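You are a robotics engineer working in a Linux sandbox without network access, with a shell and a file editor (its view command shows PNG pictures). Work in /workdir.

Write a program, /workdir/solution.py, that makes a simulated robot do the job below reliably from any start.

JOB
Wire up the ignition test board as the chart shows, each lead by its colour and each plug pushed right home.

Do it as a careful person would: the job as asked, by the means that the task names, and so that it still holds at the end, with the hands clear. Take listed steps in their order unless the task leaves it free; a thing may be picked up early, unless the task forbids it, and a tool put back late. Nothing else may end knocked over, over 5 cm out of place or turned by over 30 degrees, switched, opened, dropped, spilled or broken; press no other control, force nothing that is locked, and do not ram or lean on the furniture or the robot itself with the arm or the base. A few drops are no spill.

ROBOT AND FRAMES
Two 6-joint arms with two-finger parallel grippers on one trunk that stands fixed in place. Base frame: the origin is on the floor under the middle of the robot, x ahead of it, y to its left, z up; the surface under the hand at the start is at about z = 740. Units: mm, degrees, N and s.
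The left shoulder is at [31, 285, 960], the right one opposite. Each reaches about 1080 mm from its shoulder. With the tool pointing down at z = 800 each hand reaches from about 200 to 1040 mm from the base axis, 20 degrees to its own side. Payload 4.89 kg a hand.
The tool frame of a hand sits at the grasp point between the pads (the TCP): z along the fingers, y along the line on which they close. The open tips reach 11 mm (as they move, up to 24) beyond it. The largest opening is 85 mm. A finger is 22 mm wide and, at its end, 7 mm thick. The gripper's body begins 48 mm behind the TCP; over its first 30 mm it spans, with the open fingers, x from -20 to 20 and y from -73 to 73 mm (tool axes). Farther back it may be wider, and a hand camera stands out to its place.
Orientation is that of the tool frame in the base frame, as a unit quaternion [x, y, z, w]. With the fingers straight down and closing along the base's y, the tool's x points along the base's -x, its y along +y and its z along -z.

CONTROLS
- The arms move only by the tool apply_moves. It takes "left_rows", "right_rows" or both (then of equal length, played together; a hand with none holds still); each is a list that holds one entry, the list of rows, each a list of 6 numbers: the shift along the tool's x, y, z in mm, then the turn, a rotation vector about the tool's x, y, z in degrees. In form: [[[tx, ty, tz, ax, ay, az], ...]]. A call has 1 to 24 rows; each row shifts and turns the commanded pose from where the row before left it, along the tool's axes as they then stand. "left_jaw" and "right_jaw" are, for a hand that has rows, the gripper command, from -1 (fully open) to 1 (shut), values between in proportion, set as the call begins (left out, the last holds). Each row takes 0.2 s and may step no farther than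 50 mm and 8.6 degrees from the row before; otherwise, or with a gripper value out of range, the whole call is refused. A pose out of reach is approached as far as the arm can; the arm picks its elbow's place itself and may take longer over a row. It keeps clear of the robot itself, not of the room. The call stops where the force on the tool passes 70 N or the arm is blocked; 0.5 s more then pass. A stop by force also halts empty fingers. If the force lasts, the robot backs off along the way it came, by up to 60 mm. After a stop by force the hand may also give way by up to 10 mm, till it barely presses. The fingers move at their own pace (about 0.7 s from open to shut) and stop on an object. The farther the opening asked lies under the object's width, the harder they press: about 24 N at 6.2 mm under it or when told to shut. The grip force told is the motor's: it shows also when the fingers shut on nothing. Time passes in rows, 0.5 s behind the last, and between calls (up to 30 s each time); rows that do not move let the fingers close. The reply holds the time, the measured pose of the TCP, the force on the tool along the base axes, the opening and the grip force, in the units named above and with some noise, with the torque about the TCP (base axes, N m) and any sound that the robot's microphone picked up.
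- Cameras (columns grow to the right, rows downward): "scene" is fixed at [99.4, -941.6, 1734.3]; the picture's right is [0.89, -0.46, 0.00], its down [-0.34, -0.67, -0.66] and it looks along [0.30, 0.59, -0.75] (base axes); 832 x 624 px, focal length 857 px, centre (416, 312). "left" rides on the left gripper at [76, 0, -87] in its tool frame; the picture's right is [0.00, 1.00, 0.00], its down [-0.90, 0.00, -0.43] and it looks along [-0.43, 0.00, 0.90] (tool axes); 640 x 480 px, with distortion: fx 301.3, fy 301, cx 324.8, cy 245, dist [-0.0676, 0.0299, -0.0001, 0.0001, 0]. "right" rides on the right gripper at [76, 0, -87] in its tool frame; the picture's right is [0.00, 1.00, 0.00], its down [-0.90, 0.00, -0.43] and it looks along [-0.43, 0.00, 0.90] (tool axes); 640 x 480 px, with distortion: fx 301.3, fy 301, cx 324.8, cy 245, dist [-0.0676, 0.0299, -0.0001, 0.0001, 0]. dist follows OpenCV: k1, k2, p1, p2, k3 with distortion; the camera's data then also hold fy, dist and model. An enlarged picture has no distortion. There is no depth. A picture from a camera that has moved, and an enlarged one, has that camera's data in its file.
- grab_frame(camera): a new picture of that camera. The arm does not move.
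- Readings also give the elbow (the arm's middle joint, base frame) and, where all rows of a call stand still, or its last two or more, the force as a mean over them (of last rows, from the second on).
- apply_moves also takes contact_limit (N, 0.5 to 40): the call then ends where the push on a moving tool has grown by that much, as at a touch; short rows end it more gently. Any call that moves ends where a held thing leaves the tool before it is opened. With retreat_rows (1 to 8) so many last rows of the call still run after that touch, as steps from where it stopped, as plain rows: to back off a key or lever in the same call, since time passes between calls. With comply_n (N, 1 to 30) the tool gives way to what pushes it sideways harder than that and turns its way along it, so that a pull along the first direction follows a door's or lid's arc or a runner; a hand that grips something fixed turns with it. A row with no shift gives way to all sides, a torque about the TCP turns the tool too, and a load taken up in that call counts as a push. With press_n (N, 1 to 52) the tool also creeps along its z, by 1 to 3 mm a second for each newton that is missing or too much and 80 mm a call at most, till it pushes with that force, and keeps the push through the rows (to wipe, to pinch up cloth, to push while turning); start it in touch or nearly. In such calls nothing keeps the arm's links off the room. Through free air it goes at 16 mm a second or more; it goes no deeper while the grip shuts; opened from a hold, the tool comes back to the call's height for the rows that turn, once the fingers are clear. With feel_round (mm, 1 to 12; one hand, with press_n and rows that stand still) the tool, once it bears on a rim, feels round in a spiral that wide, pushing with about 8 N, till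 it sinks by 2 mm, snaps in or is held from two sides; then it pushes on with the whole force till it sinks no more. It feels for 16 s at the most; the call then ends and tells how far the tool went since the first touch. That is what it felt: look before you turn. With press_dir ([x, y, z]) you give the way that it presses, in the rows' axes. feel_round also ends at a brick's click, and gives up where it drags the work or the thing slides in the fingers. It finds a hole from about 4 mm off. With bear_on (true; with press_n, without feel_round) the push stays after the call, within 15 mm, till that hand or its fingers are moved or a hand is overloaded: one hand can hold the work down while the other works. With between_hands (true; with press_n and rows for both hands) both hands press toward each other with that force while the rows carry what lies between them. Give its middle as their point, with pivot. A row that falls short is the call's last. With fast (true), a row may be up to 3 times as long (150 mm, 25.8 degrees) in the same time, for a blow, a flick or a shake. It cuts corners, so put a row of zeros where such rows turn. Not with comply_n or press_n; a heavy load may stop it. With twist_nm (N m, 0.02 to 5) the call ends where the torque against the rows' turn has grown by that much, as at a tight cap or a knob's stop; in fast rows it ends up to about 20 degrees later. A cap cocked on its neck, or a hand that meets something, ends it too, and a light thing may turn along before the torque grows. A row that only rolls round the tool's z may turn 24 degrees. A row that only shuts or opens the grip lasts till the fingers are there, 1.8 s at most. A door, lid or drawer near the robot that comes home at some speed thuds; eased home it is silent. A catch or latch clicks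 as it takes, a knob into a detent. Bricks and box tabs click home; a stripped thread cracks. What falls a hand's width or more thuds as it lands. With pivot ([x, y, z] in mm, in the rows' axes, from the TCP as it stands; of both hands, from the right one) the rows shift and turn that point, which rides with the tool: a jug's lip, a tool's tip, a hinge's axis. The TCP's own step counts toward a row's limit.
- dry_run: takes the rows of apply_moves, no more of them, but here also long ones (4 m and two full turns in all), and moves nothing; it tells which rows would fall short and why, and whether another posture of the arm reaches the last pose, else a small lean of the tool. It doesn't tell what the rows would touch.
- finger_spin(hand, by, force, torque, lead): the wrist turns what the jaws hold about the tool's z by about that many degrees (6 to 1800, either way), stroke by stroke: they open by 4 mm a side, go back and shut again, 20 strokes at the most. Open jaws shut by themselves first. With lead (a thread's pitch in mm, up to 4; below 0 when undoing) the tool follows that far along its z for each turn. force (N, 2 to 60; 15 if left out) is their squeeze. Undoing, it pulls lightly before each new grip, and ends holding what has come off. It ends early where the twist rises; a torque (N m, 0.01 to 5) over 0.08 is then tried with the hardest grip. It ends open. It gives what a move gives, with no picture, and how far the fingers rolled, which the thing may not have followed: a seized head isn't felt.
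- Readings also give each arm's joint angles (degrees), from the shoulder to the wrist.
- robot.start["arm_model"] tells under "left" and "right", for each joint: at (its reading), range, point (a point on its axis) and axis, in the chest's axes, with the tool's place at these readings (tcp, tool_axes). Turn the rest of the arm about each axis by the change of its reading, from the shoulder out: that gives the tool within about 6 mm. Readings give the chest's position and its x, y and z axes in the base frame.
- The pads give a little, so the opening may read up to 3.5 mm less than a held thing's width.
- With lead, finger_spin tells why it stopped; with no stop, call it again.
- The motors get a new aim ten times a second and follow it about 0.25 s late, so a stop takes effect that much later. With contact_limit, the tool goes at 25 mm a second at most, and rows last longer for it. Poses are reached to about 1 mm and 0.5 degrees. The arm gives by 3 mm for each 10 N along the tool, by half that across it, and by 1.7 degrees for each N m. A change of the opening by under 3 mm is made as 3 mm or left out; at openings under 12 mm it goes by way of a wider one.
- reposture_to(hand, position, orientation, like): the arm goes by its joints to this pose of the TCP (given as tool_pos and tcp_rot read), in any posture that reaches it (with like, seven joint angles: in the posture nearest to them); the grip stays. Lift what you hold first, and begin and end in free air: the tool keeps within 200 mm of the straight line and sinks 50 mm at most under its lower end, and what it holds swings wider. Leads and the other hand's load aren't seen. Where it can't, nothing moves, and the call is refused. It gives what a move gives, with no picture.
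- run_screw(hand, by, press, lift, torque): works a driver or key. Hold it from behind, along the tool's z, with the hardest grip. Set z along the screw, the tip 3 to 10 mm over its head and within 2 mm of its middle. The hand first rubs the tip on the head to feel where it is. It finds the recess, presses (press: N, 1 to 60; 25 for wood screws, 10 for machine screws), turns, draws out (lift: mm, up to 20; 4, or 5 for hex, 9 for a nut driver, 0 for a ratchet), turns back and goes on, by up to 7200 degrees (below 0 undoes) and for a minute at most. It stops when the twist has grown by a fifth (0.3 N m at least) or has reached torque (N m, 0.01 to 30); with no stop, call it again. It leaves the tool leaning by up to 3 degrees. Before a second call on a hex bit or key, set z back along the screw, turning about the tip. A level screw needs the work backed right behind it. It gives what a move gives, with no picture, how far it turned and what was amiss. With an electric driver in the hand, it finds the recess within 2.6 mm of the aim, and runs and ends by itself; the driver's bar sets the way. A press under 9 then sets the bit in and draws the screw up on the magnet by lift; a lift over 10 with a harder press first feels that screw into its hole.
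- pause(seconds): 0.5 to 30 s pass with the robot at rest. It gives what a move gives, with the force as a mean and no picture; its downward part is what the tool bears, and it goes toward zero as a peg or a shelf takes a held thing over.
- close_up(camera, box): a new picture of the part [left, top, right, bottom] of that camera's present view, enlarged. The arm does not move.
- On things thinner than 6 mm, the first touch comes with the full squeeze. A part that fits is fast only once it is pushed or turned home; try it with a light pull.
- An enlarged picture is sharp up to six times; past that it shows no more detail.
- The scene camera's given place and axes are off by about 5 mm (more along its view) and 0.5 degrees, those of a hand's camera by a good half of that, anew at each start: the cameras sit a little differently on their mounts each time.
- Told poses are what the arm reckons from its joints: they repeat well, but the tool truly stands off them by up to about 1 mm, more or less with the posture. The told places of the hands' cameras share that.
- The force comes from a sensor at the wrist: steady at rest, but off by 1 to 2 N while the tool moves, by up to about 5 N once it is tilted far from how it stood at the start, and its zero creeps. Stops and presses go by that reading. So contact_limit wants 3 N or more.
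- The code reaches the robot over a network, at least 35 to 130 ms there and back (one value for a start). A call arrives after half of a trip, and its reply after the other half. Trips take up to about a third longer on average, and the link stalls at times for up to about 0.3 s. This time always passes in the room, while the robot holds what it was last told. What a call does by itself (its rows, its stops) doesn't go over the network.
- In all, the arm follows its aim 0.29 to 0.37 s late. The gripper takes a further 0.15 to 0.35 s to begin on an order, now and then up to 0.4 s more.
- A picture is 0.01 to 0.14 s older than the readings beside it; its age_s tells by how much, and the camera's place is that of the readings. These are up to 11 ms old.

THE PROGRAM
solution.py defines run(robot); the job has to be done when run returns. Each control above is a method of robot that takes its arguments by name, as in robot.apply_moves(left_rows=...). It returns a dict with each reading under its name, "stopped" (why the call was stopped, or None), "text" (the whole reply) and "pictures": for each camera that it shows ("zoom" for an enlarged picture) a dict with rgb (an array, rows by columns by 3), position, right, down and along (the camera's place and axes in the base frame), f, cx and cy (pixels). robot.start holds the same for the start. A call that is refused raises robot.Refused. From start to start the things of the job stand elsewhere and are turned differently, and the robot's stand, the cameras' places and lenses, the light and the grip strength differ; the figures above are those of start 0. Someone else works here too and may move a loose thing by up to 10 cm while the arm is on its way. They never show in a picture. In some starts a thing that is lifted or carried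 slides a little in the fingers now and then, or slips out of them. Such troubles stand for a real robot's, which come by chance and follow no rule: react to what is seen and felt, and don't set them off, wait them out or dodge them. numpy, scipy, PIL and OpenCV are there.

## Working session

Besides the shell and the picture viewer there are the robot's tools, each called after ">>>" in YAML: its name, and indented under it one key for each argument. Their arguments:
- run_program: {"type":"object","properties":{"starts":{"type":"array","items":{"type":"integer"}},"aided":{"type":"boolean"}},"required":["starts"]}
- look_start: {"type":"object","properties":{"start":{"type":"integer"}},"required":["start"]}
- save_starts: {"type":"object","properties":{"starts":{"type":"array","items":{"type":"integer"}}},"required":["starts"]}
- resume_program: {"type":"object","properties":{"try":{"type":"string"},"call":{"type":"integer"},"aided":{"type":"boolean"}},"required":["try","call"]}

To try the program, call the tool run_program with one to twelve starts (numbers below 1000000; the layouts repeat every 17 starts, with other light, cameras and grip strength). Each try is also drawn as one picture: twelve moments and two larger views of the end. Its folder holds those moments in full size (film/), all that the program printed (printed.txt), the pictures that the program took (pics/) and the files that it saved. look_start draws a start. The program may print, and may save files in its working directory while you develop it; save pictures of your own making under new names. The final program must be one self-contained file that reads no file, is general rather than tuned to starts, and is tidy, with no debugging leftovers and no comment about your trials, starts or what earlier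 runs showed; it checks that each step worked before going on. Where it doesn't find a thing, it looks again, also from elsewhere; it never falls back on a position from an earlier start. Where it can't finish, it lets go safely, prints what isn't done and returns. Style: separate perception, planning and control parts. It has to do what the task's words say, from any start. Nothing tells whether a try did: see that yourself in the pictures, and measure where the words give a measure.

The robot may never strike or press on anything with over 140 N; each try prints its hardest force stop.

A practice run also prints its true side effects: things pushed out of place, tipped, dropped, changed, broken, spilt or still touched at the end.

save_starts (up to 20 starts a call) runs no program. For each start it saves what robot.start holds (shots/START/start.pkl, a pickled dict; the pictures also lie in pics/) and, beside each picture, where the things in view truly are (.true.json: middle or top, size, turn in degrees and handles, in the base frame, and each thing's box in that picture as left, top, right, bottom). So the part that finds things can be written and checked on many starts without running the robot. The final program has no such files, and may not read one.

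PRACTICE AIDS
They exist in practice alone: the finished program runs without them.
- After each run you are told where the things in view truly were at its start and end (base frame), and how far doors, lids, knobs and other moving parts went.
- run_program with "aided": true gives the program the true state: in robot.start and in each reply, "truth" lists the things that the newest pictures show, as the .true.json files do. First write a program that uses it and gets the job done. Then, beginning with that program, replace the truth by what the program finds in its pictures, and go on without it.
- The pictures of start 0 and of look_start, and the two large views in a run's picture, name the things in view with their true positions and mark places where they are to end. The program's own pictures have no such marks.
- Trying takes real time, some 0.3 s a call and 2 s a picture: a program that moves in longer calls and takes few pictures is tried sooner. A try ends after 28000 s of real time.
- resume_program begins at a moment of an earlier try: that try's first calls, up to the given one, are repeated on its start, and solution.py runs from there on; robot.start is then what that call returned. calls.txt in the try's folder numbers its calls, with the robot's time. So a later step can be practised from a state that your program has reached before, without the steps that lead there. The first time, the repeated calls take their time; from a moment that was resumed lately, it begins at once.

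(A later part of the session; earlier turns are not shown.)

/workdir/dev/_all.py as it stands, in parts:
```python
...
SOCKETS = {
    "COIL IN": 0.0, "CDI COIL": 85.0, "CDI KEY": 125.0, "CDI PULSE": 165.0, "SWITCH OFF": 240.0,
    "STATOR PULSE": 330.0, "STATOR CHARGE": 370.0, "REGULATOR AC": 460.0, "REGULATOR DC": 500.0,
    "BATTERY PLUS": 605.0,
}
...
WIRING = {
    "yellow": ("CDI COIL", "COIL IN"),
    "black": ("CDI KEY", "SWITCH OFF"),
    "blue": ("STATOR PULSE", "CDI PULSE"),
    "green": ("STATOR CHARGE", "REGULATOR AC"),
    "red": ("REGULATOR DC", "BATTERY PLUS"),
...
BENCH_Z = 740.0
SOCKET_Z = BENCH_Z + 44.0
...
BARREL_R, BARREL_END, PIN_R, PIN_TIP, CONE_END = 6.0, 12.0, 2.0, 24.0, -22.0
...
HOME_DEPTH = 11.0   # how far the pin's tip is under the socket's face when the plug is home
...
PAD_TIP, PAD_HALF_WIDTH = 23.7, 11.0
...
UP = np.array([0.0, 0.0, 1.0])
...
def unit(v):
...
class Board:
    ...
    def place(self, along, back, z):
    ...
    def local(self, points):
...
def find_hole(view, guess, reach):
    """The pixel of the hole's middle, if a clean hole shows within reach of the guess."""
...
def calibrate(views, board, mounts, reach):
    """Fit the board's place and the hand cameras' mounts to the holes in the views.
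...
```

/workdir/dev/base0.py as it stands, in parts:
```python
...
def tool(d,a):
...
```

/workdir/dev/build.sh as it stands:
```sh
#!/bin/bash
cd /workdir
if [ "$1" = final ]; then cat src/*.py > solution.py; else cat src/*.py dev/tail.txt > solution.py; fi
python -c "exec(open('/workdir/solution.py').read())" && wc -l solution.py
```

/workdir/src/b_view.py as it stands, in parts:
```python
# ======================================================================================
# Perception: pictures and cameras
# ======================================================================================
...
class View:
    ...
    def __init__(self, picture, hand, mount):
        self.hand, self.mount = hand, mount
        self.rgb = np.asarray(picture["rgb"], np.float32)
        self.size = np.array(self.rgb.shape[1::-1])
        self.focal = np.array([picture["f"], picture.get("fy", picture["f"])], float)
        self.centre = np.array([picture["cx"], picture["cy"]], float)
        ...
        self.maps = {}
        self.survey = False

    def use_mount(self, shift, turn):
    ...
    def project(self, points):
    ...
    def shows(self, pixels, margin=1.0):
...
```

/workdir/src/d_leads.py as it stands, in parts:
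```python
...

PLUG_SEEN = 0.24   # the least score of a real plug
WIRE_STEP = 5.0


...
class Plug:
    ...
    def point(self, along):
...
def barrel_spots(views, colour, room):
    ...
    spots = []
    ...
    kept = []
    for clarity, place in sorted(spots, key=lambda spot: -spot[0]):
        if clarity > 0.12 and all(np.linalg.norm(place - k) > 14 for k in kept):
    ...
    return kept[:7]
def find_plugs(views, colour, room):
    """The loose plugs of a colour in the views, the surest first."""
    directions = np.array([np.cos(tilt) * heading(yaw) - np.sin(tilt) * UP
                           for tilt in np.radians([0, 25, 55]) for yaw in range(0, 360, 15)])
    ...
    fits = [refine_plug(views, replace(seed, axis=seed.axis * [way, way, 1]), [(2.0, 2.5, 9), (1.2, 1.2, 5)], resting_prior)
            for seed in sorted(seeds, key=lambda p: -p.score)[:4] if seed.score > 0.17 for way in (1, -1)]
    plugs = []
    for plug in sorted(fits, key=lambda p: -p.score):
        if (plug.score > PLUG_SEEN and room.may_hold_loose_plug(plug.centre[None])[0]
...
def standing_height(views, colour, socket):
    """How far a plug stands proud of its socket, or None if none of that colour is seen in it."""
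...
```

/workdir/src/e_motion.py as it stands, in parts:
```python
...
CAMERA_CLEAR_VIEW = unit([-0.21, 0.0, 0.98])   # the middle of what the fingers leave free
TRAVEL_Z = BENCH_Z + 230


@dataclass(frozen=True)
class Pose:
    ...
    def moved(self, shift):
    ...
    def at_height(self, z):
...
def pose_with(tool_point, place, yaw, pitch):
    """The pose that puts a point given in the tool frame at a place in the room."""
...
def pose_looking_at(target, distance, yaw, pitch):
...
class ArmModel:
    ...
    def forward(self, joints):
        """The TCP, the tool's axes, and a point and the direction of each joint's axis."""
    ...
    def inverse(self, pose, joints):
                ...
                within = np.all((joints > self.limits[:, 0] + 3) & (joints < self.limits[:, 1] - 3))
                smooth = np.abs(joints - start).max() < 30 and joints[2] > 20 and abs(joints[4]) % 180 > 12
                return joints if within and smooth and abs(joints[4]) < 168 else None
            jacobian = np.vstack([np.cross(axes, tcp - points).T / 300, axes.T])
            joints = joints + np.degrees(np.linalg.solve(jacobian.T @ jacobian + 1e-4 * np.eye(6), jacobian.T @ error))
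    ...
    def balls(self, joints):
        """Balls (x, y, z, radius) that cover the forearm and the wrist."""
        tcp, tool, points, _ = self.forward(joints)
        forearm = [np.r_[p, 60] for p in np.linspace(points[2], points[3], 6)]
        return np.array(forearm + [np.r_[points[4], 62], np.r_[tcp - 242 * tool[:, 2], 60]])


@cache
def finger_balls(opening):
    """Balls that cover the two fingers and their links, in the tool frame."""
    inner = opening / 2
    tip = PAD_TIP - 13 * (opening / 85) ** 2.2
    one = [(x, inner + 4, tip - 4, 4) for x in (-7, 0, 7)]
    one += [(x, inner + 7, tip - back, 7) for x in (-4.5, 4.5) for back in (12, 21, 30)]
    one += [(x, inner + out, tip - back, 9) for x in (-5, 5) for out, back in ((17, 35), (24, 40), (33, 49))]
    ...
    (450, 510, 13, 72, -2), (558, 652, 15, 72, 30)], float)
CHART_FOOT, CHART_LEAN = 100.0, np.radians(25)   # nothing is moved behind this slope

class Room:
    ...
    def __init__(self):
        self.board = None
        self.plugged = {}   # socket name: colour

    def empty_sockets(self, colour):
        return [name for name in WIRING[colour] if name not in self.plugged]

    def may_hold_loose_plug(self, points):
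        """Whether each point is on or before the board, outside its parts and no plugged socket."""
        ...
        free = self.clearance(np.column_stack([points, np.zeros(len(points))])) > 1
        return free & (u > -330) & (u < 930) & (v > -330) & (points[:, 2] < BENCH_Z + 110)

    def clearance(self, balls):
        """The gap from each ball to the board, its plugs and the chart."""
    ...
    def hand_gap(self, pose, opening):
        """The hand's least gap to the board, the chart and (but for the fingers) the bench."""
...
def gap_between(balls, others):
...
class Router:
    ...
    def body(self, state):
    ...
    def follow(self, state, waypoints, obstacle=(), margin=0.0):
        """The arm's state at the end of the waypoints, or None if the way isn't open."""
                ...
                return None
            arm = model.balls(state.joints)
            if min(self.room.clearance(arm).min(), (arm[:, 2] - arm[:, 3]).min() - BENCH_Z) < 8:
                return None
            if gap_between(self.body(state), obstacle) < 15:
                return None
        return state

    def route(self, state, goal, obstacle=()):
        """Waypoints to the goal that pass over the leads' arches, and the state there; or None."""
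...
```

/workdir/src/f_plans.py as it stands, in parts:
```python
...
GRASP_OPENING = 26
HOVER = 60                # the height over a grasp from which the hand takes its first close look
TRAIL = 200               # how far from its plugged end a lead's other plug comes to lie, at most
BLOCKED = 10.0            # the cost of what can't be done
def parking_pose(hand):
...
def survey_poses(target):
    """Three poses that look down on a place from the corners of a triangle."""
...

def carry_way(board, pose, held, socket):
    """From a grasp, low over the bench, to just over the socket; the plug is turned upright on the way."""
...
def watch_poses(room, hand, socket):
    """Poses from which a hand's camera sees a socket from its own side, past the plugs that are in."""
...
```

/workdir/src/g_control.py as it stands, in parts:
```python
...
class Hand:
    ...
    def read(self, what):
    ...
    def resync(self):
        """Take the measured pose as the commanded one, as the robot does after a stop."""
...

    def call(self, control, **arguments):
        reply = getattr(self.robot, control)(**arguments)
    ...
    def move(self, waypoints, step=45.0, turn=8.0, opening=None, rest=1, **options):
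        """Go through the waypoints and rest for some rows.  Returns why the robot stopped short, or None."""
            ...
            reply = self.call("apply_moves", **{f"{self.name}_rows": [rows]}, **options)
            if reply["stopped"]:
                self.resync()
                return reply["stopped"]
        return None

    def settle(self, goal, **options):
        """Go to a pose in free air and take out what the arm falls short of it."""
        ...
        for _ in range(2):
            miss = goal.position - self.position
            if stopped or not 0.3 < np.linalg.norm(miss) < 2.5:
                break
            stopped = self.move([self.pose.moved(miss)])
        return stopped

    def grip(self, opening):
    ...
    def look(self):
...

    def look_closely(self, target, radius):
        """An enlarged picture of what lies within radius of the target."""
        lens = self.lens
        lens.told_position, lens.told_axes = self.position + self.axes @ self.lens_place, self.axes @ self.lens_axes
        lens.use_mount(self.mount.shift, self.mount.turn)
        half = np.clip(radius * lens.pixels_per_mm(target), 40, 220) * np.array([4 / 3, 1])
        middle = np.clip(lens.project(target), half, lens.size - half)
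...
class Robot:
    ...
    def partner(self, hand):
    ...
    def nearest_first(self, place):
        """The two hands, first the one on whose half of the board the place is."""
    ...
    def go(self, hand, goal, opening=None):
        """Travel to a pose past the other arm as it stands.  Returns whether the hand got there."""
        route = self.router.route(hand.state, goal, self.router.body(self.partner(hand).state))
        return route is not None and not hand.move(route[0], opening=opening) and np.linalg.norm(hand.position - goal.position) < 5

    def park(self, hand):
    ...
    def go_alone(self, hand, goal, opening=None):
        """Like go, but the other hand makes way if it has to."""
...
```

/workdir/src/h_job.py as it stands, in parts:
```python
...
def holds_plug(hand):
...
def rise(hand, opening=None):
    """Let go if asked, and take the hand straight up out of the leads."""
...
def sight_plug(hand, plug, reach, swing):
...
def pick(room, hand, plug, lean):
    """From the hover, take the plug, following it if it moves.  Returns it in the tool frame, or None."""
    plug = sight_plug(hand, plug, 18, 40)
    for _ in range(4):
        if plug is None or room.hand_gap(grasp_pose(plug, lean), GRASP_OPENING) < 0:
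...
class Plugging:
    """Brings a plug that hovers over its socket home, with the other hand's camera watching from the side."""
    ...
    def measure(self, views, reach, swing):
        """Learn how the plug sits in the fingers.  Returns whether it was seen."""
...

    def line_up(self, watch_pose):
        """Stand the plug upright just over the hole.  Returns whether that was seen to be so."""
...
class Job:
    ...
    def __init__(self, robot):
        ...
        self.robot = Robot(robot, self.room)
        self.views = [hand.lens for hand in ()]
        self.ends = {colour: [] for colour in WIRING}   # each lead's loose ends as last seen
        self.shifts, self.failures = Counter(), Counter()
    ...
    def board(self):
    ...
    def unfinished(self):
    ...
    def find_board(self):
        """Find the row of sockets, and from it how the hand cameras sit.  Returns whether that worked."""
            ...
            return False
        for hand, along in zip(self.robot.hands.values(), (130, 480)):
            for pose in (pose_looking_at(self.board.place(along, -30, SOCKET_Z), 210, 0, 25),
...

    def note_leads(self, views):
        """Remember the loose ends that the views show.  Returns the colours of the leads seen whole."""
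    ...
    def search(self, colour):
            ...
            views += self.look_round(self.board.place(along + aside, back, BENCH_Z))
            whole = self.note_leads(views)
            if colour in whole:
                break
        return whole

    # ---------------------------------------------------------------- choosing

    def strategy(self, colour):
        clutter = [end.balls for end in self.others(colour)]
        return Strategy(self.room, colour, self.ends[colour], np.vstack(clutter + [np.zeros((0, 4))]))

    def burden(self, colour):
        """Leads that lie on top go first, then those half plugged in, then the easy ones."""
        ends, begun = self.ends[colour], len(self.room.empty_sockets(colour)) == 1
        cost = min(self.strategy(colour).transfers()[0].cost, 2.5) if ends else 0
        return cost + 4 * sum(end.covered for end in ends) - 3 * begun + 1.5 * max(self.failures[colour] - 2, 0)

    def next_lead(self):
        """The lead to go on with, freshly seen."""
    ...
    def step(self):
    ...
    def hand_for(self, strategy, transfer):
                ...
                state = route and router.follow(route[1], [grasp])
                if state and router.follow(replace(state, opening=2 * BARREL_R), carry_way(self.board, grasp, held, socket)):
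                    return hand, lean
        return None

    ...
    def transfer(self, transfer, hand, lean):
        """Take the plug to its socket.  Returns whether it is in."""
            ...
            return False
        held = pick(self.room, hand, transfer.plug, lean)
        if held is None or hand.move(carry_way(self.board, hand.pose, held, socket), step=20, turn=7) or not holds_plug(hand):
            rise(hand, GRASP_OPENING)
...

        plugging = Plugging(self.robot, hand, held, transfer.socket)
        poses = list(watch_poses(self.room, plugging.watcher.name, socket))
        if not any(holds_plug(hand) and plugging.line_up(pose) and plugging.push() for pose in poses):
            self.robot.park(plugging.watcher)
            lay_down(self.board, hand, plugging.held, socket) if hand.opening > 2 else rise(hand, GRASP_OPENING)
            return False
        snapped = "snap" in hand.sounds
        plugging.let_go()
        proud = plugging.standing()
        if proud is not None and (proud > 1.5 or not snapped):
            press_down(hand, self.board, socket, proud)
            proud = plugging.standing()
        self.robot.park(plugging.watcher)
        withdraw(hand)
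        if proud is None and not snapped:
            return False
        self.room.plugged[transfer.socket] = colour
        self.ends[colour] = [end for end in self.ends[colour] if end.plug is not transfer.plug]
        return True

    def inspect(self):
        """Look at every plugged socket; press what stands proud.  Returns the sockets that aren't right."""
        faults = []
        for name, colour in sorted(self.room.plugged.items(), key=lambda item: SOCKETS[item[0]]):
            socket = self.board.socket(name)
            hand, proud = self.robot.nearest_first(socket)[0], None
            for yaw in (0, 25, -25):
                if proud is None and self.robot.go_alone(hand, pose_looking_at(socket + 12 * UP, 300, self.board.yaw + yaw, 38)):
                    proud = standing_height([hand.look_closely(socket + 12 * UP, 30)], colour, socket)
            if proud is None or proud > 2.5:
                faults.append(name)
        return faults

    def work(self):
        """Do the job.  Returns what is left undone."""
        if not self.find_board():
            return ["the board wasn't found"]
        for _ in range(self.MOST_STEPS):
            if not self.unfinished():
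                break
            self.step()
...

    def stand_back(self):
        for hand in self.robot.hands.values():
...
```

```bash
cd /workdir; python - <<'E'
import re
def sub(f,a,b,n=1):
    s=open(f).read(); assert s.count(a)>=1,(f,a); open(f,'w').write(s.replace(a,b) if n==0 else s.replace(a,b,n))
sub('src/b_view.py',"        self.survey = False\n","")
# --- arm model
sub('src/e_motion.py','''                smooth = np.abs(joints - start).max() < 30 and joints[2] > 20 and abs(joints[4]) % 180 > 12
                return joints if within and smooth and abs(joints[4]) < 168 else None
''','''                bent = 20 < joints[2] < 157 and 12 < abs(joints[4]) < 168
                return joints if within and bent and np.abs(joints - start).max() < 30 else None
''')
sub('src/e_motion.py','''        return np.array(forearm + [np.r_[points[4], 62], np.r_[tcp - 242 * tool[:, 2], 60]])
''','''        return np.array(forearm + [np.r_[points[4], 62], np.r_[tcp - 242 * tool[:, 2], 60]])

    def meets_itself(self, joints, hand_balls):
        """Whether the hand comes too near the shoulder, or the wrist too near the upper arm or the trunk."""
        _, _, points, axes = self.forward(joints)
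        upper_arm = np.linspace(points[1], points[2] - axes[1] * ((points[2] - points[1]) @ axes[1]), 12)
        upper_arm, wrist = np.column_stack([upper_arm, np.zeros(12)]), self.balls(joints)[-2:]
        return (gap_between(hand_balls, upper_arm[:1]) < 145 or gap_between(wrist, upper_arm) < 85
                or np.hypot(wrist[:, 0], wrist[:, 1]).min() < 190)
''')
sub('src/e_motion.py','''            arm = model.balls(state.joints)
            if min(self.room.clearance(arm).min(), (arm[:, 2] - arm[:, 3]).min() - BENCH_Z) < 8:
                return None
            if gap_between(self.body(state), obstacle) < 15:
                return None
''','''            body = self.body(state)
            arm, hand = body[:ARM_BALLS], body[ARM_BALLS:]
            if min(self.room.clearance(arm).min(), (arm[:, 2] - arm[:, 3]).min() - BENCH_Z) < 8:
                return None
            if gap_between(body, obstacle) < 15 or model.meets_itself(state.joints, hand):
                return None
''')
sub('src/e_motion.py','''TRAVEL_Z = BENCH_Z + 230
''','''TRAVEL_Z = BENCH_Z + 230
ARM_BALLS = 8   # so many balls cover a forearm and its wrist
''')
sub('src/e_motion.py',"np.linspace(points[2], points[3], 6)]","np.linspace(points[2], points[3], ARM_BALLS - 2)]")
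sub('src/e_motion.py','''        self.plugged = {}   # socket name: colour
''','''        self.plugged = {}    # socket name: colour
        self.phantoms = []   # what looked like a plug from afar, but not from close by
''')
sub('src/e_motion.py','''    def may_hold_loose_plug(self, points):''','''    def doubt(self, colour, place):
        """How much less a plug's score counts at this place."""
        return 0.3 * sum(p.colour == colour and np.linalg.norm((p.centre - place)[:2]) < 15 for p in self.phantoms)

    def may_hold_loose_plug(self, points):''')
sub('src/e_motion.py',"(v > -330)","(v > BENCH_FRONT + 14)")
sub('src/e_motion.py',"CHART_FOOT, CHART_LEAN","BENCH_FRONT = -290.0\nCHART_FOOT, CHART_LEAN")
# --- doubt in the finder
sub('src/d_leads.py',"for clarity, place in sorted(spots, key=lambda spot: -spot[0]):","for clarity, place in sorted(spots, key=lambda spot: room.doubt(colour, spot[1]) - spot[0]):")
sub('src/d_leads.py',"""            for seed in sorted(seeds, key=lambda p: -p.score)[:4] if seed.score > 0.17 for way in (1, -1)]
    plugs = []
    for plug in sorted(fits, key=lambda p: -p.score):""","""            for seed in sorted(seeds, key=surest_first)[:4] if seed.score > 0.17 for way in (1, -1)]
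    plugs = []
    for plug in sorted(fits, key=surest_first):""")
sub('src/d_leads.py',"""    directions = np.array([np.cos(tilt)""","""    def surest_first(plug):
        return room.doubt(colour, plug.centre) - plug.score

    directions = np.array([np.cos(tilt)""")
sub('src/d_leads.py',"PLUG_SEEN = 0.24   # the least score of a real plug\n","PLUG_SEEN = 0.24   # the least score of a real plug\nHELD_SEEN = 0.15   # and of one that the fingers half hide\n")
# --- hand
sub('src/g_control.py','''    def call(self, control''','''    def trim(self):
        """At rest in free air, correct what the commanded pose is thought to be, so that errors don't add up."""
        askew = Rotation.from_matrix(self.commanded[1].T @ self.axes).magnitude() > np.radians(0.6)
        self.commanded = self.position, self.axes if askew else self.commanded[1]

    def call(self, control''')
sub('src/g_control.py','''            if reply["stopped"]:
                self.resync()
                return reply["stopped"]
''','''            trouble = reply["stopped"] or next((remark for remark in reply if "out of reach" in remark), None)
            if trouble:
                self.resync()
                return trouble
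''')
sub('src/g_control.py','''            miss = goal.position - self.position
            if stopped or not 0.3 < np.linalg.norm(miss) < 2.5:
                break
            stopped = self.move([self.pose.moved(miss)])
''','''            if stopped or np.linalg.norm(goal.position - self.position) < 0.6:
                break
            self.trim()
            stopped = self.move([goal])
''')
sub('src/g_control.py','''        return route is not None and not hand.move(route[0], opening=opening) and np.linalg.norm(hand.position - goal.position) < 5
''','''        if route is None or hand.move(route[0], opening=opening):
            return False
        hand.trim()
        return np.linalg.norm(hand.position - goal.position) < 8
''')
sub('src/g_control.py','''    def look_closely(self, target, radius):
        """An enlarged picture of what lies within radius of the target."""
        lens = self.lens
        lens.told_position, lens.told_axes = self.position + self.axes @ self.lens_place, self.axes @ self.lens_axes
        lens.use_mount(self.mount.shift, self.mount.turn)
''','''    def camera(self):
        """The camera's model as the hand now stands."""
        self.lens.told_position, self.lens.told_axes = self.position + self.axes @ self.lens_place, self.axes @ self.lens_axes
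        self.lens.use_mount(self.mount.shift, self.mount.turn)
        return self.lens

    def sees(self, target):
        lens = self.camera()
        sight = unit(target - lens.position)
        fingers = self.fingers(6)
        past = np.linalg.norm(np.cross(fingers[:, :3] - lens.position, sight), axis=1) > fingers[:, 3]
        return lens.shows(lens.project(target), 25) and past.all()

    def look_closely(self, target, radius):
        """An enlarged picture of what lies within radius of the target."""
        lens = self.camera()
''')
E
python - <<'E'
s=open('/workdir/src/h_job.py').read()
a=s.index('    def line_up(self, watch_pose):'); b=s.index('# ======================================================================================\n# Control: the whole job')
s=s[:a]+'''    def watch_from(self, pose):
        """Bring the other hand's camera to that pose and find the plug.  Returns whether it was seen."""
        self.offsets = {}
        return (not self.hand.settle(self.pose(18)) and self.robot.go(self.watcher, pose)
                and holds_plug(self.hand) and self.measure(self.look(find_holes=True), 9, 32))

    def line_up(self):
        """Stand the plug upright just over the hole.  Returns whether that was seen to be so."""
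        for tolerance in (0.8, 0.8, 1.0, 1.2):
            if self.robot.room.hand_gap(self.pose(-HOME_DEPTH / 2), 2 * BARREL_R) < -1:
                return False
            if self.plug.tilt < 84:
                self.hand.move([self.pose(max(-self.depth, 10))], step=10, turn=6, rest=0)
            if self.hand.settle(self.pose(3.5)) or not holds_plug(self.hand) or not self.measure(self.look(), 3, 8):
                return False
            if np.linalg.norm((self.plug.point(PIN_TIP) - self.socket)[:2]) < tolerance and self.plug.tilt > 86:
                return True
        return False

    def push(self):
        """Push the plug in, and a little on after its snap.  Returns False if the pin stood on the rim instead."""
        hand = self.hand
        hand.sounds = ""
        top = hand.pose.moved(self.socket - self.plug.point(PIN_TIP))
        hand.move([top.moved(1.5 * UP)], rest=3)
        rest_force = hand.force[2]
        hand.move([top.moved(-6.5 * UP)], step=2, rest=3)
        if self.depth < 3.4 and hand.force[2] - rest_force > 7:
            hand.move([top.moved(6 * UP)], step=4)
            return False
        for command in np.arange(14, 27, 2.5):
            snapped = "snap" in hand.sounds
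            stopped = hand.move([top.moved(-command * UP)], step=2, rest=2)
            pad_corner = hand.position + hand.axes @ [PAD_HALF_WIDTH, 0, PAD_TIP]
            if stopped or snapped or pad_corner[2] < self.socket[2] + 1 or hand.force[2] - rest_force > 30:
                break
        return True

    def plug_in(self):
        """Line up and push, watching from another side if that fails.  Returns whether the pin went in."""
        tries = 0
        for pose in watch_poses(self.robot.room, self.watcher.name, self.socket):
            if tries == 3 or not holds_plug(self.hand):
                break
            if self.watch_from(pose):
                tries += 1
                if self.line_up() and self.push():
                    return True
        return False

    def standing(self):
        """How far the released plug stands proud, or None if it isn't in the socket."""
        views = [hand.look_closely(self.socket + 14 * UP, 30) for hand in (self.hand, self.watcher)]
        for view in views:
            view.position = view.position + self.offsets.get(view.hand, 0)
        return standing_height(views, self.held.colour, self.socket)


def let_go(hand):
    """Ease off a plug in its socket, open, and draw back along the fingers."""
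    hand.move([hand.pose.at_height(hand.position[2] - 0.5)], step=3, rest=0)
    hand.grip(22)
    hand.move([hand.pose.moved(-STAND_OFF * hand.pose.axes[:, 2])], step=14)


def press_down(hand, on_shoulder):
    """Push a plug that stands in its socket home by the barrel's shoulder, the fingers round its cone."""
    over = on_shoulder.moved(4 * UP)
    hand.move([over.moved(-STAND_OFF * over.axes[:, 2])], step=20, opening=20, rest=0)
    if not hand.settle(over):
        hand.grip(7)
        hand.move([over], rest=3)
        rest_force = hand.force[2]
        for command in np.arange(6, 30, 2.5):
            if hand.move([on_shoulder.moved(-command * UP)], step=2, rest=2) or hand.force[2] - rest_force > 24:
                break
    let_go(hand)


def withdraw(router, hand):
    """Leave the board's leads along the fingers as far as the arm can, then upwards."""
    for distance in (70, 45, 20, 0):
        clear = hand.pose.moved(-distance * hand.pose.axes[:, 2])
        way = [clear, clear.at_height(max(TRAVEL_Z, clear.position[2]))]
        if router.follow(hand.state, way):
            break
    hand.move(way, step=30)


def lay_down(board, hand, held, socket):
    """Put a held plug back on the bench before its socket."""
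    flat = replace(hand.pose, pitch=max(hand.pose.pitch - 80, -50))
    low = pose_with(held.centre, board.place(board.local(socket)[0], -150, BENCH_Z + 12), flat.yaw, flat.pitch)
    hand.move([hand.pose.moved(20 * UP), hand.pose.moved(20 * UP - 50 * board.axes[:, 1]), low.moved(45 * UP)], step=20)
    hand.move([low], step=5, contact_limit=4)
    rise(hand, GRASP_OPENING)


'''+s[b:]
s=s.replace("        self.views = [hand.lens for hand in ()]\n","")
a=s.index('        for hand, along in zip(self.robot.hands.values(), (130, 480)):'); b=s.index('    def note_leads')
s=s[:a]+'''        survey = []
        for hand, along in zip(self.robot.hands.values(), (130, 480)):
            for pose in (pose_looking_at(self.board.place(along, -30, SOCKET_Z), 210, 0, 25),
                         pose_looking_at(self.board.place(along, -20, SOCKET_Z), 280, 70 if along > 300 else -70, 25)):
                if self.robot.go_alone(hand, pose):
                    views.append(hand.look())
            survey += self.look_round(self.board.place(along, -125, BENCH_Z))
        mounts = {name: hand.mount for name, hand in self.robot.hands.items()}
        for reach in (12, 4):
            self.room.board, counts = calibrate(views + survey, self.board, mounts, reach)
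        self.note_leads(survey)
        return min(counts.values()) >= 4

    def look_round(self, place):
        """Three views of a place, taken by the nearer hand as far as it can."""
        views = []
        for pose in survey_poses(place):
            for hand in self.robot.nearest_first(place):
                if self.robot.go_alone(hand, pose, opening=GRASP_OPENING):
                    views.append(hand.look())
                    break
        return views

'''+s[b:]
s=s.replace('''            whole = self.note_leads(views)
            if colour in whole:
                break
        return whole
''','''            whole = self.note_leads(views)
            while self.unmask(colour, views):
                self.ends[colour] = []
                whole = self.note_leads(views)
            if colour in whole:
                break
        return whole

    def unmask(self, colour, views):
        """Look closely at the lead's doubtful plugs.  Returns whether one of them newly turned out to be none."""
        for plug in (end.plug for end in self.ends[colour] if views):
            hand = self.robot.hands[views[-1].hand]
            if (colour == "black" or plug.score < 0.4) and not self.room.doubt(colour, plug.centre) and hand.sees(plug.centre):
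                if sight_plug(hand, plug, 4, 10) is None:
                    self.room.phantoms.append(plug)
                    return True
        return False
''')
s=s.replace('''                if state and router.follow(replace(state, opening=2 * BARREL_R), carry_way(self.board, grasp, held, socket)):
                    return hand, lean
''','''                state = state and router.follow(replace(state, opening=2 * BARREL_R), carry_way(self.board, grasp, held, socket))
                watcher = self.robot.partner(hand).state
                if state and any(router.follow(watcher, [parking_pose(watcher.hand), pose.at_height(TRAVEL_Z), pose])
                                 for pose in watch_poses(self.room, watcher.hand, socket)):
                    return hand, lean
''')
a=s.index('        plugging = Plugging(self.robot'); b=s.index('    def stand_back')
s=s[:a]+'''        plugging = Plugging(self.robot, hand, held, transfer.socket)
        if not plugging.plug_in():
            self.robot.park(plugging.watcher)
            if hand.opening > 2:
                lay_down(self.board, hand, plugging.held, socket)
            else:
                rise(hand, GRASP_OPENING)
            return False
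        let_go(hand)
        proud = plugging.standing()
        if proud is not None and (proud > 0.4 or "snap" not in hand.sounds):
            press_down(hand, pressing_pose(self.board, socket, proud))
            proud = plugging.standing()
        self.robot.park(plugging.watcher)
        withdraw(self.robot.router, hand)
        if proud is None and "snap" not in hand.sounds:
            return False
        self.room.plugged[transfer.socket] = colour
        self.ends[colour] = [end for end in self.ends[colour] if end.plug is not transfer.plug]
        return True

    # ---------------------------------------------------------------- checking

    def examine(self, name):
        """How far the plug in that socket stands proud, or None.  A socket seen to be empty is noted as such."""
        socket = self.board.socket(name)
        for yaw, pitch in ((0, 38), (30, 38), (-30, 38), (0, 15)):
            pose = pose_looking_at(socket + 12 * UP, 260, self.board.yaw + yaw, pitch)
            for hand in self.robot.nearest_first(socket):
                if self.robot.go_alone(hand, pose):
                    view = hand.look_closely(socket + 12 * UP, 30)
                    proud = standing_height([view], self.room.plugged[name], socket)
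                    if proud is not None:
                        return proud
                    if find_hole(view, socket, 3) is not None:
                        del self.room.plugged[name]
                        return None
                    break
        return None

    def press_again(self, name, proud):
        socket = self.board.socket(name)
        pose = pressing_pose(self.board, socket, proud)
        for hand in self.robot.nearest_first(socket):
            if self.robot.go_alone(hand, pose.moved(4 * UP - STAND_OFF * pose.axes[:, 2]), opening=20):
                press_down(hand, pose)
                withdraw(self.robot.router, hand)
                return

    def inspect(self):
        """Look at every plugged socket, and press what stands proud.  Returns those not seen to be right."""
        faults = []
        for name in sorted(self.room.plugged, key=SOCKETS.get):
            proud = self.examine(name)
            if proud is not None and proud > 1.1:
                self.press_again(name, proud)
                proud = self.examine(name)
            if name in self.room.plugged and (proud is None or proud > 1.6):
                faults.append(name)
        return faults

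    def work(self):
        """Do the job.  Returns what is left undone."""
        if not self.find_board():
            return ["the board wasn't found"]
        steps = 0
        while True:
            while self.unfinished() and steps < self.MOST_STEPS:
                self.step()
                steps += 1
            faults = self.inspect()
            if not self.unfinished() or steps == self.MOST_STEPS:
                return ([f"no {colour} plug in {name}" for colour in WIRING for name in self.room.empty_sockets(colour)]
                        + [f"the plug in {name} wasn't seen to be home" for name in faults])

'''+s[b:]
s=s.replace('''        held = pick(self.room, hand, transfer.plug, lean)
        if held is None''','''        plug = sight_plug(hand, transfer.plug, 18, 40)
        if plug is None:
            self.room.phantoms.append(transfer.plug)
        held = plug and pick(self.room, hand, plug, lean)
        if held is None''')
s=s.replace('''    plug = sight_plug(hand, plug, 18, 40)
    for _ in range(4):''','''    for _ in range(4):''')
open('/workdir/src/h_job.py','w').write(s)
f=open('/workdir/src/f_plans.py').read()
f=f.replace('''def carry_way(''','''def pressing_pose(board, socket, proud):
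    """The pose in which the pads' low corners rest on the shoulder of a plug that stands in a socket."""
    shoulder = socket + (PIN_TIP + BARREL_END - HOME_DEPTH + proud) * UP
    return pose_with([PAD_HALF_WIDTH - 1, 0, PAD_TIP], shoulder, board.yaw, 30)


def carry_way(''')
f=f.replace("TRAIL = 200 ","STAND_OFF = 55            # how far the open hand draws back from a plug in its socket\nTRAIL = 200 ")
open('/workdir/src/f_plans.py','w').write(f)
t=open('/workdir/dev/tail.txt').read()
t=t.replace("""_wrap(Plugging,'line_up',lambda r,s,w:_log('  line_up',r,'miss',s.plug.point(24)-s.socket,'offs',{k:v for k,v in s.offsets.items()},'watch',round(w.yaw),round(w.pitch)))""",
"""_wrap(Plugging,'watch_from',lambda r,s,w:_log('  watch',r,'offs',list(s.offsets.items()),round(w.yaw),round(w.pitch)))
_wrap(Plugging,'line_up',lambda r,s:_log('  line_up',r,'miss',s.plug.point(24)-s.socket))
_wrap(Job,'unmask',lambda r,j,c,v:r and _log('  PHANTOM',_pl(j.room.phantoms[-1],j.board)))
_wrap(Job,'hand_for',lambda r,j,s,t:r or _log('  NOHAND',_pl(t.plug,j.board),t.socket))""")
t=t.replace("""_wrap(None,'press_down',lambda r,h,*a:_log('  PRESS_DOWN',h.sounds))""",
"""def _pressed(r,h,p):
    _log('  PRESS_DOWN',' '.join(f"{p.position[2]-q[h.name+'_tool_pos'][2]:.1f}/{q[h.name+'_ft_force'][2]:.0f}/o{q[h.name+'_opening']:.0f}"+('*' if 'snap' in q['text'] else '') for n,k,q in _REC[_ST['push']:]))
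_wrap(None,'press_down',_pressed,lambda h,p:_pushlog(h))""")
t=t.replace("""if l and not l.startswith(('left','right','chest','time'))""","""if l and not l.startswith(('left_','right_','left joints','right joints','chest','time','stops so far'))""")
t=t.replace("""_log('  TXT',l[:150])""","""_log('  TXT',l[:130])""")
t=t.replace("""sum('SHIFT' in l for l in _LOG))""","""sum('SHIFT' in l for l in _LOG),'P',sum('PRESS_DOWN' in l for l in _LOG))""")
open('/workdir/dev/tail.txt','w').write(t)
E
dev/build.sh; sed -n '478,486p' runs/008_start0/calls.txt | cut -c1-100
```

```text
1700 solution.py
478 797.0 s apply_moves
479 798.3 s apply_moves
480 799.5 s apply_moves
481 801.2 s apply_moves
482 801.3 s close_up
483 801.4 s close_up
484 805.8 s apply_moves
485 807.9 s apply_moves
486 811.5 s apply_moves
```

>>> run_program:
  starts: [1,2,3,9]
  aided: true

```text
start 1: the program ran to its end; ended at 1350 s after 772 calls; force stops 0; side effects: none; picture: runs/010_start1/film.png
truly, at the start (base frame, mm): yellow lead middle [378.0, 235.0, 743.0]; yellow plug middle [395.0, 394.0, 746.0], turned 174.0 degrees; yellow plug middle [365.0, 77.0, 746.0], turned -5.0 degrees; black lead middle [367.0, 292.0, 743.0]; black plug middle [379.0, 451.0, 746.0], turned -4.0 degrees; black plug middle [356.0, 133.0, 746.0], turned 180.0 degrees; blue lead middle [345.0, 173.0, 742.0]; blue plug middle [371.0, 331.0, 746.0], turned -10.0 degrees; blue plug middle [319.0, 15.0, 746.0], turned 171.0 degrees; green lead middle [399.0, -175.0, 742.0]; green plug middle [392.0, -15.0, 746.0], turned -177.0 degrees; green plug middle [407.0, -334.0, 746.0], turned -177.0 degrees; red lead middle [305.0, -132.0, 742.0]; red plug middle [265.0, 23.0, 746.0], turned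 -166.0 degrees; red plug middle [344.0, -287.0, 746.0], turned -166.0 degrees; wiring chart middle [726.0, 98.0, 873.0], turned -86.0 degrees
truly, at the end (base frame, mm): yellow lead middle [460.0, 197.0, 800.0]; yellow plug middle [426.0, 290.0, 746.0], turned -153.0 degrees; yellow plug middle [481.0, 215.0, 791.0], turned 9.0 degrees; black lead middle [474.0, 133.0, 808.0]; black plug middle [481.0, 175.0, 791.0], turned -47.0 degrees; black plug middle [481.0, 60.0, 791.0], turned 178.0 degrees; blue lead middle [502.0, 37.0, 845.0]; blue plug middle [481.0, 135.0, 791.0], turned -2.0 degrees; blue plug middle [481.0, -30.0, 791.0], turned -166.0 degrees; green lead middle [497.0, -126.0, 877.0]; green plug middle [481.0, -70.0, 791.0], turned -5.0 degrees; green plug middle [481.0, -160.0, 791.0], turned -166.0 degrees; red lead middle [307.0, -255.0, 754.0]; red plug middle [339.0, -210.0, 746.0], turned 54.0 degrees; red plug middle [300.0, -257.0, 746.0], turned 140.0 degrees; scrap tray middle [445.0, 675.0, 754.0], turned -90.0 degrees
Not done: no yellow plug in COIL IN; no red plug in REGULATOR DC; no red plug in BATTERY PLUS
[772 t1350 p255] cpu 162 T 22 S 8 P 0

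start 2: the program ran to its end; ended at 926 s after 553 calls; force stops 1, the hardest at 77 N; side effects: none; picture: runs/010_start2/film.png
truly, at the start (base frame, mm): yellow lead middle [332.0, 117.0, 742.0]; yellow plug middle [336.0, 277.0, 746.0], turned -2.0 degrees; yellow plug middle [329.0, -43.0, 746.0], turned 179.0 degrees; black lead middle [368.0, 216.0, 743.0]; black plug middle [378.0, 375.0, 746.0], turned -180.0 degrees; black plug middle [357.0, 57.0, 746.0], turned -3.0 degrees; blue lead middle [355.0, 273.0, 742.0]; blue plug middle [326.0, 427.0, 746.0], turned -173.0 degrees; blue plug middle [379.0, 118.0, 746.0], turned 2.0 degrees; green lead middle [279.0, -94.0, 743.0]; green plug middle [297.0, 62.0, 746.0], turned -12.0 degrees; green plug middle [273.0, -252.0, 746.0], turned 178.0 degrees; red lead middle [302.0, -172.0, 742.0]; red plug middle [302.0, -14.0, 746.0], turned 176.0 degrees; red plug middle [308.0, -331.0, 746.0], turned -178.0 degrees; wiring chart middle [714.0, -96.0, 873.0], turned -87.0 degrees
truly, at the end (base frame, mm): yellow lead middle [486.0, 193.0, 819.0]; yellow plug middle [405.0, 214.0, 748.0], turned 134.0 degrees; yellow plug middle [481.0, 215.0, 791.0], turned -166.0 degrees; black lead middle [521.0, 122.0, 825.0]; black plug middle [481.0, 175.0, 791.0], turned -15.0 degrees; black plug middle [481.0, 60.0, 791.0], turned -45.0 degrees; blue lead middle [509.0, 42.0, 857.0]; blue plug middle [481.0, 135.0, 791.0], turned -11.0 degrees; blue plug middle [481.0, -30.0, 791.0], turned -141.0 degrees; green lead middle [486.0, -78.0, 824.0]; green plug middle [481.0, -160.0, 791.0], turned 40.0 degrees; green plug middle [481.0, -70.0, 791.0], turned 165.0 degrees; red lead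 middle [442.0, -285.0, 789.0]; red plug middle [481.0, -200.0, 791.0], turned -1.0 degrees; red plug middle [317.0, -329.0, 746.0], turned -85.0 degrees; wiring chart middle [714.0, -96.0, 873.0], turned -87.0 degrees
Not done: no yellow plug in COIL IN; no red plug in BATTERY PLUS; the plug in CDI COIL wasn't seen to be home; the plug in CDI KEY wasn't seen to be home; the plug in CDI PULSE wasn't seen to be home; the plug in SWITCH OFF wasn't seen to be home; the plug in STATOR PULSE wasn't seen to be home; the plug in STATOR CHARGE wasn't seen to be home; the plug in REGULATOR AC wasn't seen to be home; the plug in REGULATOR DC wasn't seen to be home
[553 t926 p175] cpu 91 T 12 S 7 P 0

start 3: the program ran to its end; ended at 1315 s after 813 calls; force stops 0; side effects: none; picture: runs/010_start3/film.png
truly, at the start (base frame, mm): yellow lead middle [417.0, 157.0, 742.0]; yellow plug middle [420.0, 317.0, 746.0], turned 179.0 degrees; yellow plug middle [414.0, -3.0, 746.0], turned 179.0 degrees; black lead middle [360.0, 272.0, 742.0]; black plug middle [344.0, 431.0, 746.0], turned -174.0 degrees; black plug middle [376.0, 113.0, 746.0], turned -174.0 degrees; blue lead middle [317.0, 179.0, 742.0]; blue plug middle [287.0, 336.0, 746.0], turned -169.0 degrees; blue plug middle [349.0, 22.0, 746.0], turned -169.0 degrees; green lead middle [424.0, -255.0, 742.0]; green plug middle [412.0, -95.0, 746.0], turned -176.0 degrees; green plug middle [435.0, -415.0, 746.0], turned -176.0 degrees; red lead middle [258.0, -147.0, 742.0]; red plug middle [289.0, 10.0, 746.0], turned 169.0 degrees; red plug middle [228.0, -304.0, 746.0], turned 169.0 degrees; wiring chart middle [735.0, -89.0, 873.0], turned -87.0 degrees
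truly, at the end (base frame, mm): yellow lead middle [480.0, 292.0, 798.0]; yellow plug middle [371.0, 334.0, 746.0], turned -77.0 degrees; yellow plug middle [481.0, 215.0, 791.0], turned -177.0 degrees; black lead middle [515.0, 104.0, 863.0]; black plug middle [481.0, 175.0, 791.0], turned -4.0 degrees; black plug middle [481.0, 60.0, 791.0], turned -144.0 degrees; blue lead middle [509.0, 48.0, 859.0]; blue plug middle [481.0, 135.0, 791.0], turned 13.0 degrees; blue plug middle [481.0, -30.0, 791.0], turned -148.0 degrees; green lead middle [424.0, -255.0, 742.0]; green plug middle [412.0, -95.0, 746.0], turned -176.0 degrees; green plug middle [435.0, -415.0, 746.0], turned -176.0 degrees; red lead middle [282.0, -230.0, 742.0]; red plug middle [300.0, -75.0, 746.0], turned 172.0 degrees; red plug middle [206.0, -344.0, 746.0], turned -61.0 degrees; base gasket middle [320.0, -708.0, 760.0], turned -90.0 degrees
Not done: no yellow plug in COIL IN; no green plug in STATOR CHARGE; no green plug in REGULATOR AC; no red plug in REGULATOR DC; no red plug in BATTERY PLUS
[813 t1315 p192] cpu 132 T 18 S 9 P 0

start 9: the program ran to its end; ended at 968 s after 627 calls; force stops 0; side effects: none; picture: runs/010_start9/film.png
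truly, at the start (base frame, mm): yellow lead middle [460.0, 54.0, 742.0]; yellow plug middle [452.0, 214.0, 746.0], turned -177.0 degrees; yellow plug middle [468.0, -105.0, 746.0], turned -177.0 degrees; black lead middle [361.0, 145.0, 742.0]; black plug middle [349.0, 304.0, 746.0], turned -176.0 degrees; black plug middle [374.0, -15.0, 746.0], turned -176.0 degrees; blue lead middle [308.0, 85.0, 742.0]; blue plug middle [295.0, 245.0, 746.0], turned -175.0 degrees; blue plug middle [321.0, -74.0, 746.0], turned -175.0 degrees; green lead middle [392.0, -293.0, 743.0]; green plug middle [385.0, -135.0, 746.0], turned 1.0 degrees; green plug middle [396.0, -452.0, 746.0], turned 177.0 degrees; red lead middle [404.0, -336.0, 742.0]; red plug middle [450.0, -182.0, 746.0], turned 164.0 degrees; red plug middle [356.0, -489.0, 746.0], turned -18.0 degrees; wiring chart middle [789.0, -216.0, 873.0], turned -96.0 degrees
truly, at the end (base frame, mm): yellow lead middle [559.0, 159.0, 872.0]; yellow plug middle [531.0, 200.0, 791.0], turned -8.0 degrees; yellow plug middle [531.0, 115.0, 791.0], turned -177.0 degrees; black lead middle [559.0, 2.0, 867.0]; black plug middle [531.0, 75.0, 791.0], turned -10.0 degrees; black plug middle [531.0, -40.0, 791.0], turned -135.0 degrees; blue lead middle [543.0, -63.0, 863.0]; blue plug middle [531.0, 35.0, 791.0], turned -9.0 degrees; blue plug middle [531.0, -130.0, 791.0], turned 175.0 degrees; green lead middle [522.0, -255.0, 824.0]; green plug middle [531.0, -260.0, 791.0], turned 14.0 degrees; green plug middle [531.0, -170.0, 791.0], turned 147.0 degrees; red lead middle [356.0, -465.0, 743.0]; red plug middle [396.0, -311.0, 746.0], turned 172.0 degrees; red plug middle [332.0, -623.0, 746.0], turned -5.0 degrees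; scrap tray middle [495.0, 575.0, 754.0], turned -90.0 degrees
Not done: no red plug in REGULATOR DC; no red plug in BATTERY PLUS
[627 t968 p234] cpu 121 T 9 S 5 P 0
```

```bash
cd /workdir; g(){ grep "TRANSFER\|SHIFT\|NOHAND\|STOP\|PHANTOM\|LAY\|INSPECT\|TXT" runs/$1/log.txt | grep -v "heard: snap" | cut -c1-150 | awk '{k=$4$5$6; if(k!=p||$4=="TRANSFER")print; p=k}'; }; g 010_start1 | head -90
```

```text
[31 t52 p15] TRANSFER red [ 581.  -137.7    6.9] yaw-76 tilt-0 s0.59 REGULATOR DC cost0.31 left 45
[42 t79 p18]   TXT left hand out of reach, approached as far as the arm can: row 23 (row 23: the arm would meet the other arm; short by 3.0 mm and 4.
[44 t82 p18] TRANSFER -> False
[51 t95 p21] TRANSFER red [524.5 -60.2  17.5] yaw-154 tilt42 s0.51 REGULATOR DC cost0.24 right 45
[79 t140 p30] TRANSFER -> True
[85 t147 p33] TRANSFER red [ 349.7 -148.6    6.9] yaw156 tilt0 s0.52 BATTERY PLUS cost0.00 left 45
[96 t172 p36]   TXT left hand out of reach, approached as far as the arm can: row 18 (row 18: the arm would meet the other arm; short by 18.0 mm and 4
[98 t176 p36]   TXT heard: thud
[98 t176 p36] TRANSFER -> False
[105 t189 p39] TRANSFER red [ 429.4 -150.     7.2] yaw-163 tilt2 s0.50 BATTERY PLUS cost0.00 left 45
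[116 t213 p42]   TXT left hand out of reach, approached as far as the arm can: row 16 (row 16: the arm would meet the other arm; short by 18.0 mm and 
[118 t216 p42] TRANSFER -> False
[125 t228 p45]   NOHAND red [559.8 -92.4   7. ] yaw-132 tilt-1 s0.51 BATTERY PLUS
[131 t240 p48]   NOHAND red [559.6 -92.4   7.1] yaw-132 tilt1 s0.50 BATTERY PLUS
[137 t251 p51] TRANSFER yellow [  81.8 -103.9   12.1] yaw95 tilt25 s0.37 CDI COIL cost0.54 right 45
[148 t271 p54] TRANSFER -> False
[155 t283 p57] TRANSFER black [490.9   6.4 110. ] yaw-67 tilt32 s0.64 SWITCH OFF cost0.74 left 45
[161 t297 p59] TRANSFER -> False
[169 t310 p63] TRANSFER black [ 159.  -124.4    6.9] yaw-87 tilt-0 s0.47 SWITCH OFF cost1.05 left 45
[206 t370 p74] TRANSFER -> True
[213 t378 p78] TRANSFER yellow [-87.7 -70.    7.1] yaw93 tilt-1 s0.46 CDI COIL cost1.09 right 38
[225 t405 p81]   TXT right hand out of reach, approached as far as the arm can: row 19 (row 19: the arm would meet the other arm; short by 9.0 mm and 
[227 t409 p81] TRANSFER -> False
[234 t420 p84]   NOHAND red [436.5 -10.4  69.4] yaw-42 tilt-12 s0.47 BATTERY PLUS
[240 t432 p87]   NOHAND black [ 26.6 -92.3   7.2] yaw130 tilt1 s0.43 CDI KEY
[255 t464 p91] SHIFT yellow [229.5 -91.5 -19.4] open 25 to [ 229.5 -182.   -17.4] yaw30>60 cost0.52
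[261 t472 p94] TRANSFER black [ 30.2 -92.5  10.9] yaw136 tilt3 s0.39 CDI KEY cost1.60 right 38
[272 t497 p97]   TXT right hand out of reach, approached as far as the arm can: row 17 (row 17: the arm would meet the other arm; short by 8.0 mm and 
[274 t500 p97] TRANSFER -> False
[282 t512 p101] TRANSFER black [ 58.7 -96.7  10. ] yaw-163 tilt16 s0.41 CDI KEY cost0.00 left 45
[315 t564 p110] TRANSFER -> True
[321 t571 p113] TRANSFER yellow [ 234.1 -159.5    7.2] yaw-172 tilt0 s0.59 CDI COIL cost3.02 right 45
[353 t622 p122]   TXT left hand out of reach, approached as far as the arm can: row 8 (row 8: the arm would meet the other arm; short by 4.0 mm and 2.
[354 t623 p122]   TXT right hand out of reach, approached as far as the arm can: row 1 (row 1: the arm would meet the other arm; short by 23.0 mm and 
[354 t623 p122] TRANSFER -> True
[362 t636 p125] TRANSFER yellow [ 22.4 -89.    9. ] yaw120 tilt11 s0.48 COIL IN cost0.60 right 45
[373 t661 p128]   TXT right hand out of reach, approached as far as the arm can: row 16 (row 16: the arm would meet the other arm; short by 1.0 mm and
[375 t664 p128] TRANSFER -> False
[382 t676 p131]   NOHAND yellow [ 14.2 -52.7   7.5] yaw122 tilt2 s0.44 COIL IN
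[394 t696 p137]   NOHAND yellow [88.7  9.6 59.2] yaw161 tilt-3 s0.42 COIL IN
[405 t724 p140]   TXT heard: pop
[409 t730 p140] SHIFT red [444.6   4.6  53.7] open 25 to [ 534.6 -158.   -17.4] yaw-62>-168 cost0.65
[424 t766 p143] SHIFT green [320.8 -89.7 -19.4] open 25 to [ 290.8 -230.   -17.4] yaw-88>-65 cost0.66
[430 t773 p146] TRANSFER yellow [125.3  -0.   90.9] yaw56 tilt9 s0.62 COIL IN cost0.00 right 45
[441 t793 p149] TRANSFER -> False
[456 t826 p152] SHIFT blue [ 287.7 -164.3  -19.4] open 25 to [ 317.7 -158.   -17.4] yaw65>77 cost0.34
[462 t834 p155] TRANSFER blue [ 16.1 -90.    6.9] yaw82 tilt-0 s0.54 CDI PULSE cost0.22 left 45
[472 t852 p158]   STOP stopped in row 7 (left hand): the held thing left the tool; the commanded pose is now the measured one
[472 t852 p158]   TXT stopped in row 7 (left hand): the held thing left the tool; the commanded pose is now the measured one
[474 t855 p158] TRANSFER -> False
[480 t863 p161] TRANSFER blue [ 13.1 -90.2   7.1] yaw80 tilt-0 s0.55 CDI PULSE cost0.22 left 45
[518 t921 p172] TRANSFER -> True
[524 t929 p175] TRANSFER blue [ 317.9 -144.7    6.9] yaw-160 tilt0 s0.57 STATOR PULSE cost0.00 right 45
[554 t981 p184] TRANSFER -> True
[569 t1015 p187] SHIFT green [ 290.  -229.7  -19.4] open 25 to [ 440.  -158.   -17.4] yaw-65>38 cost0.81
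[590 t1057 p193] TRANSFER green [575.9 -67.1   6.9] yaw-65 tilt-0 s0.50 STATOR CHARGE cost0.22 right 45
[600 t1074 p196]   STOP stopped in row 7 (right hand): the held thing left the tool; the commanded pose is now the measured one
[600 t1074 p196]   TXT stopped in row 7 (right hand): the held thing left the tool; the commanded pose is now the measured one
[602 t1077 p196] TRANSFER -> False
[608 t1086 p199] TRANSFER green [ 292.8 -183.3    6.9] yaw132 tilt0 s0.57 STATOR CHARGE cost1.63 right 45
[640 t1136 p208] TRANSFER -> True
[646 t1144 p211] TRANSFER green [573.4 -75.6   9.3] yaw-117 tilt12 s0.52 REGULATOR AC cost0.00 right 45
[654 t1158 p213] TRANSFER -> False
[668 t1185 p216] SHIFT green [546.7 -61.2  -7.6] open 16 to [ 441.  -129.9   -9.1] yaw55>17 cost0.49
[674 t1191 p219] TRANSFER green [ 448.9 -146.4    7. ] yaw169 tilt0 s0.53 REGULATOR AC cost0.00 right 45
[702 t1235 p228] TRANSFER -> True
[708 t1242 p231] TRANSFER red [-314.1   22.9   24.2] yaw90 tilt0 s0.37 BATTERY PLUS cost0.00 left 45
[713 t1255 p232] TRANSFER -> False
[719 t1264 p235]   NOHAND yellow [ 13.9 -53.7   8.3] yaw120 tilt7 s0.42 COIL IN
[737 t1288 p244] TRANSFER red [561.4 -85.2   6.9] yaw52 tilt0 s0.57 BATTERY PLUS cost0.00 left 45
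[738 t1291 p244] TRANSFER -> False
[754 t1327 p247] SHIFT red [562.  -84.3 -19.4] open 25 to [ 532.  -158.   -17.4] yaw-131>11 cost0.51
[771 t1347 p255] INSPECT []
```

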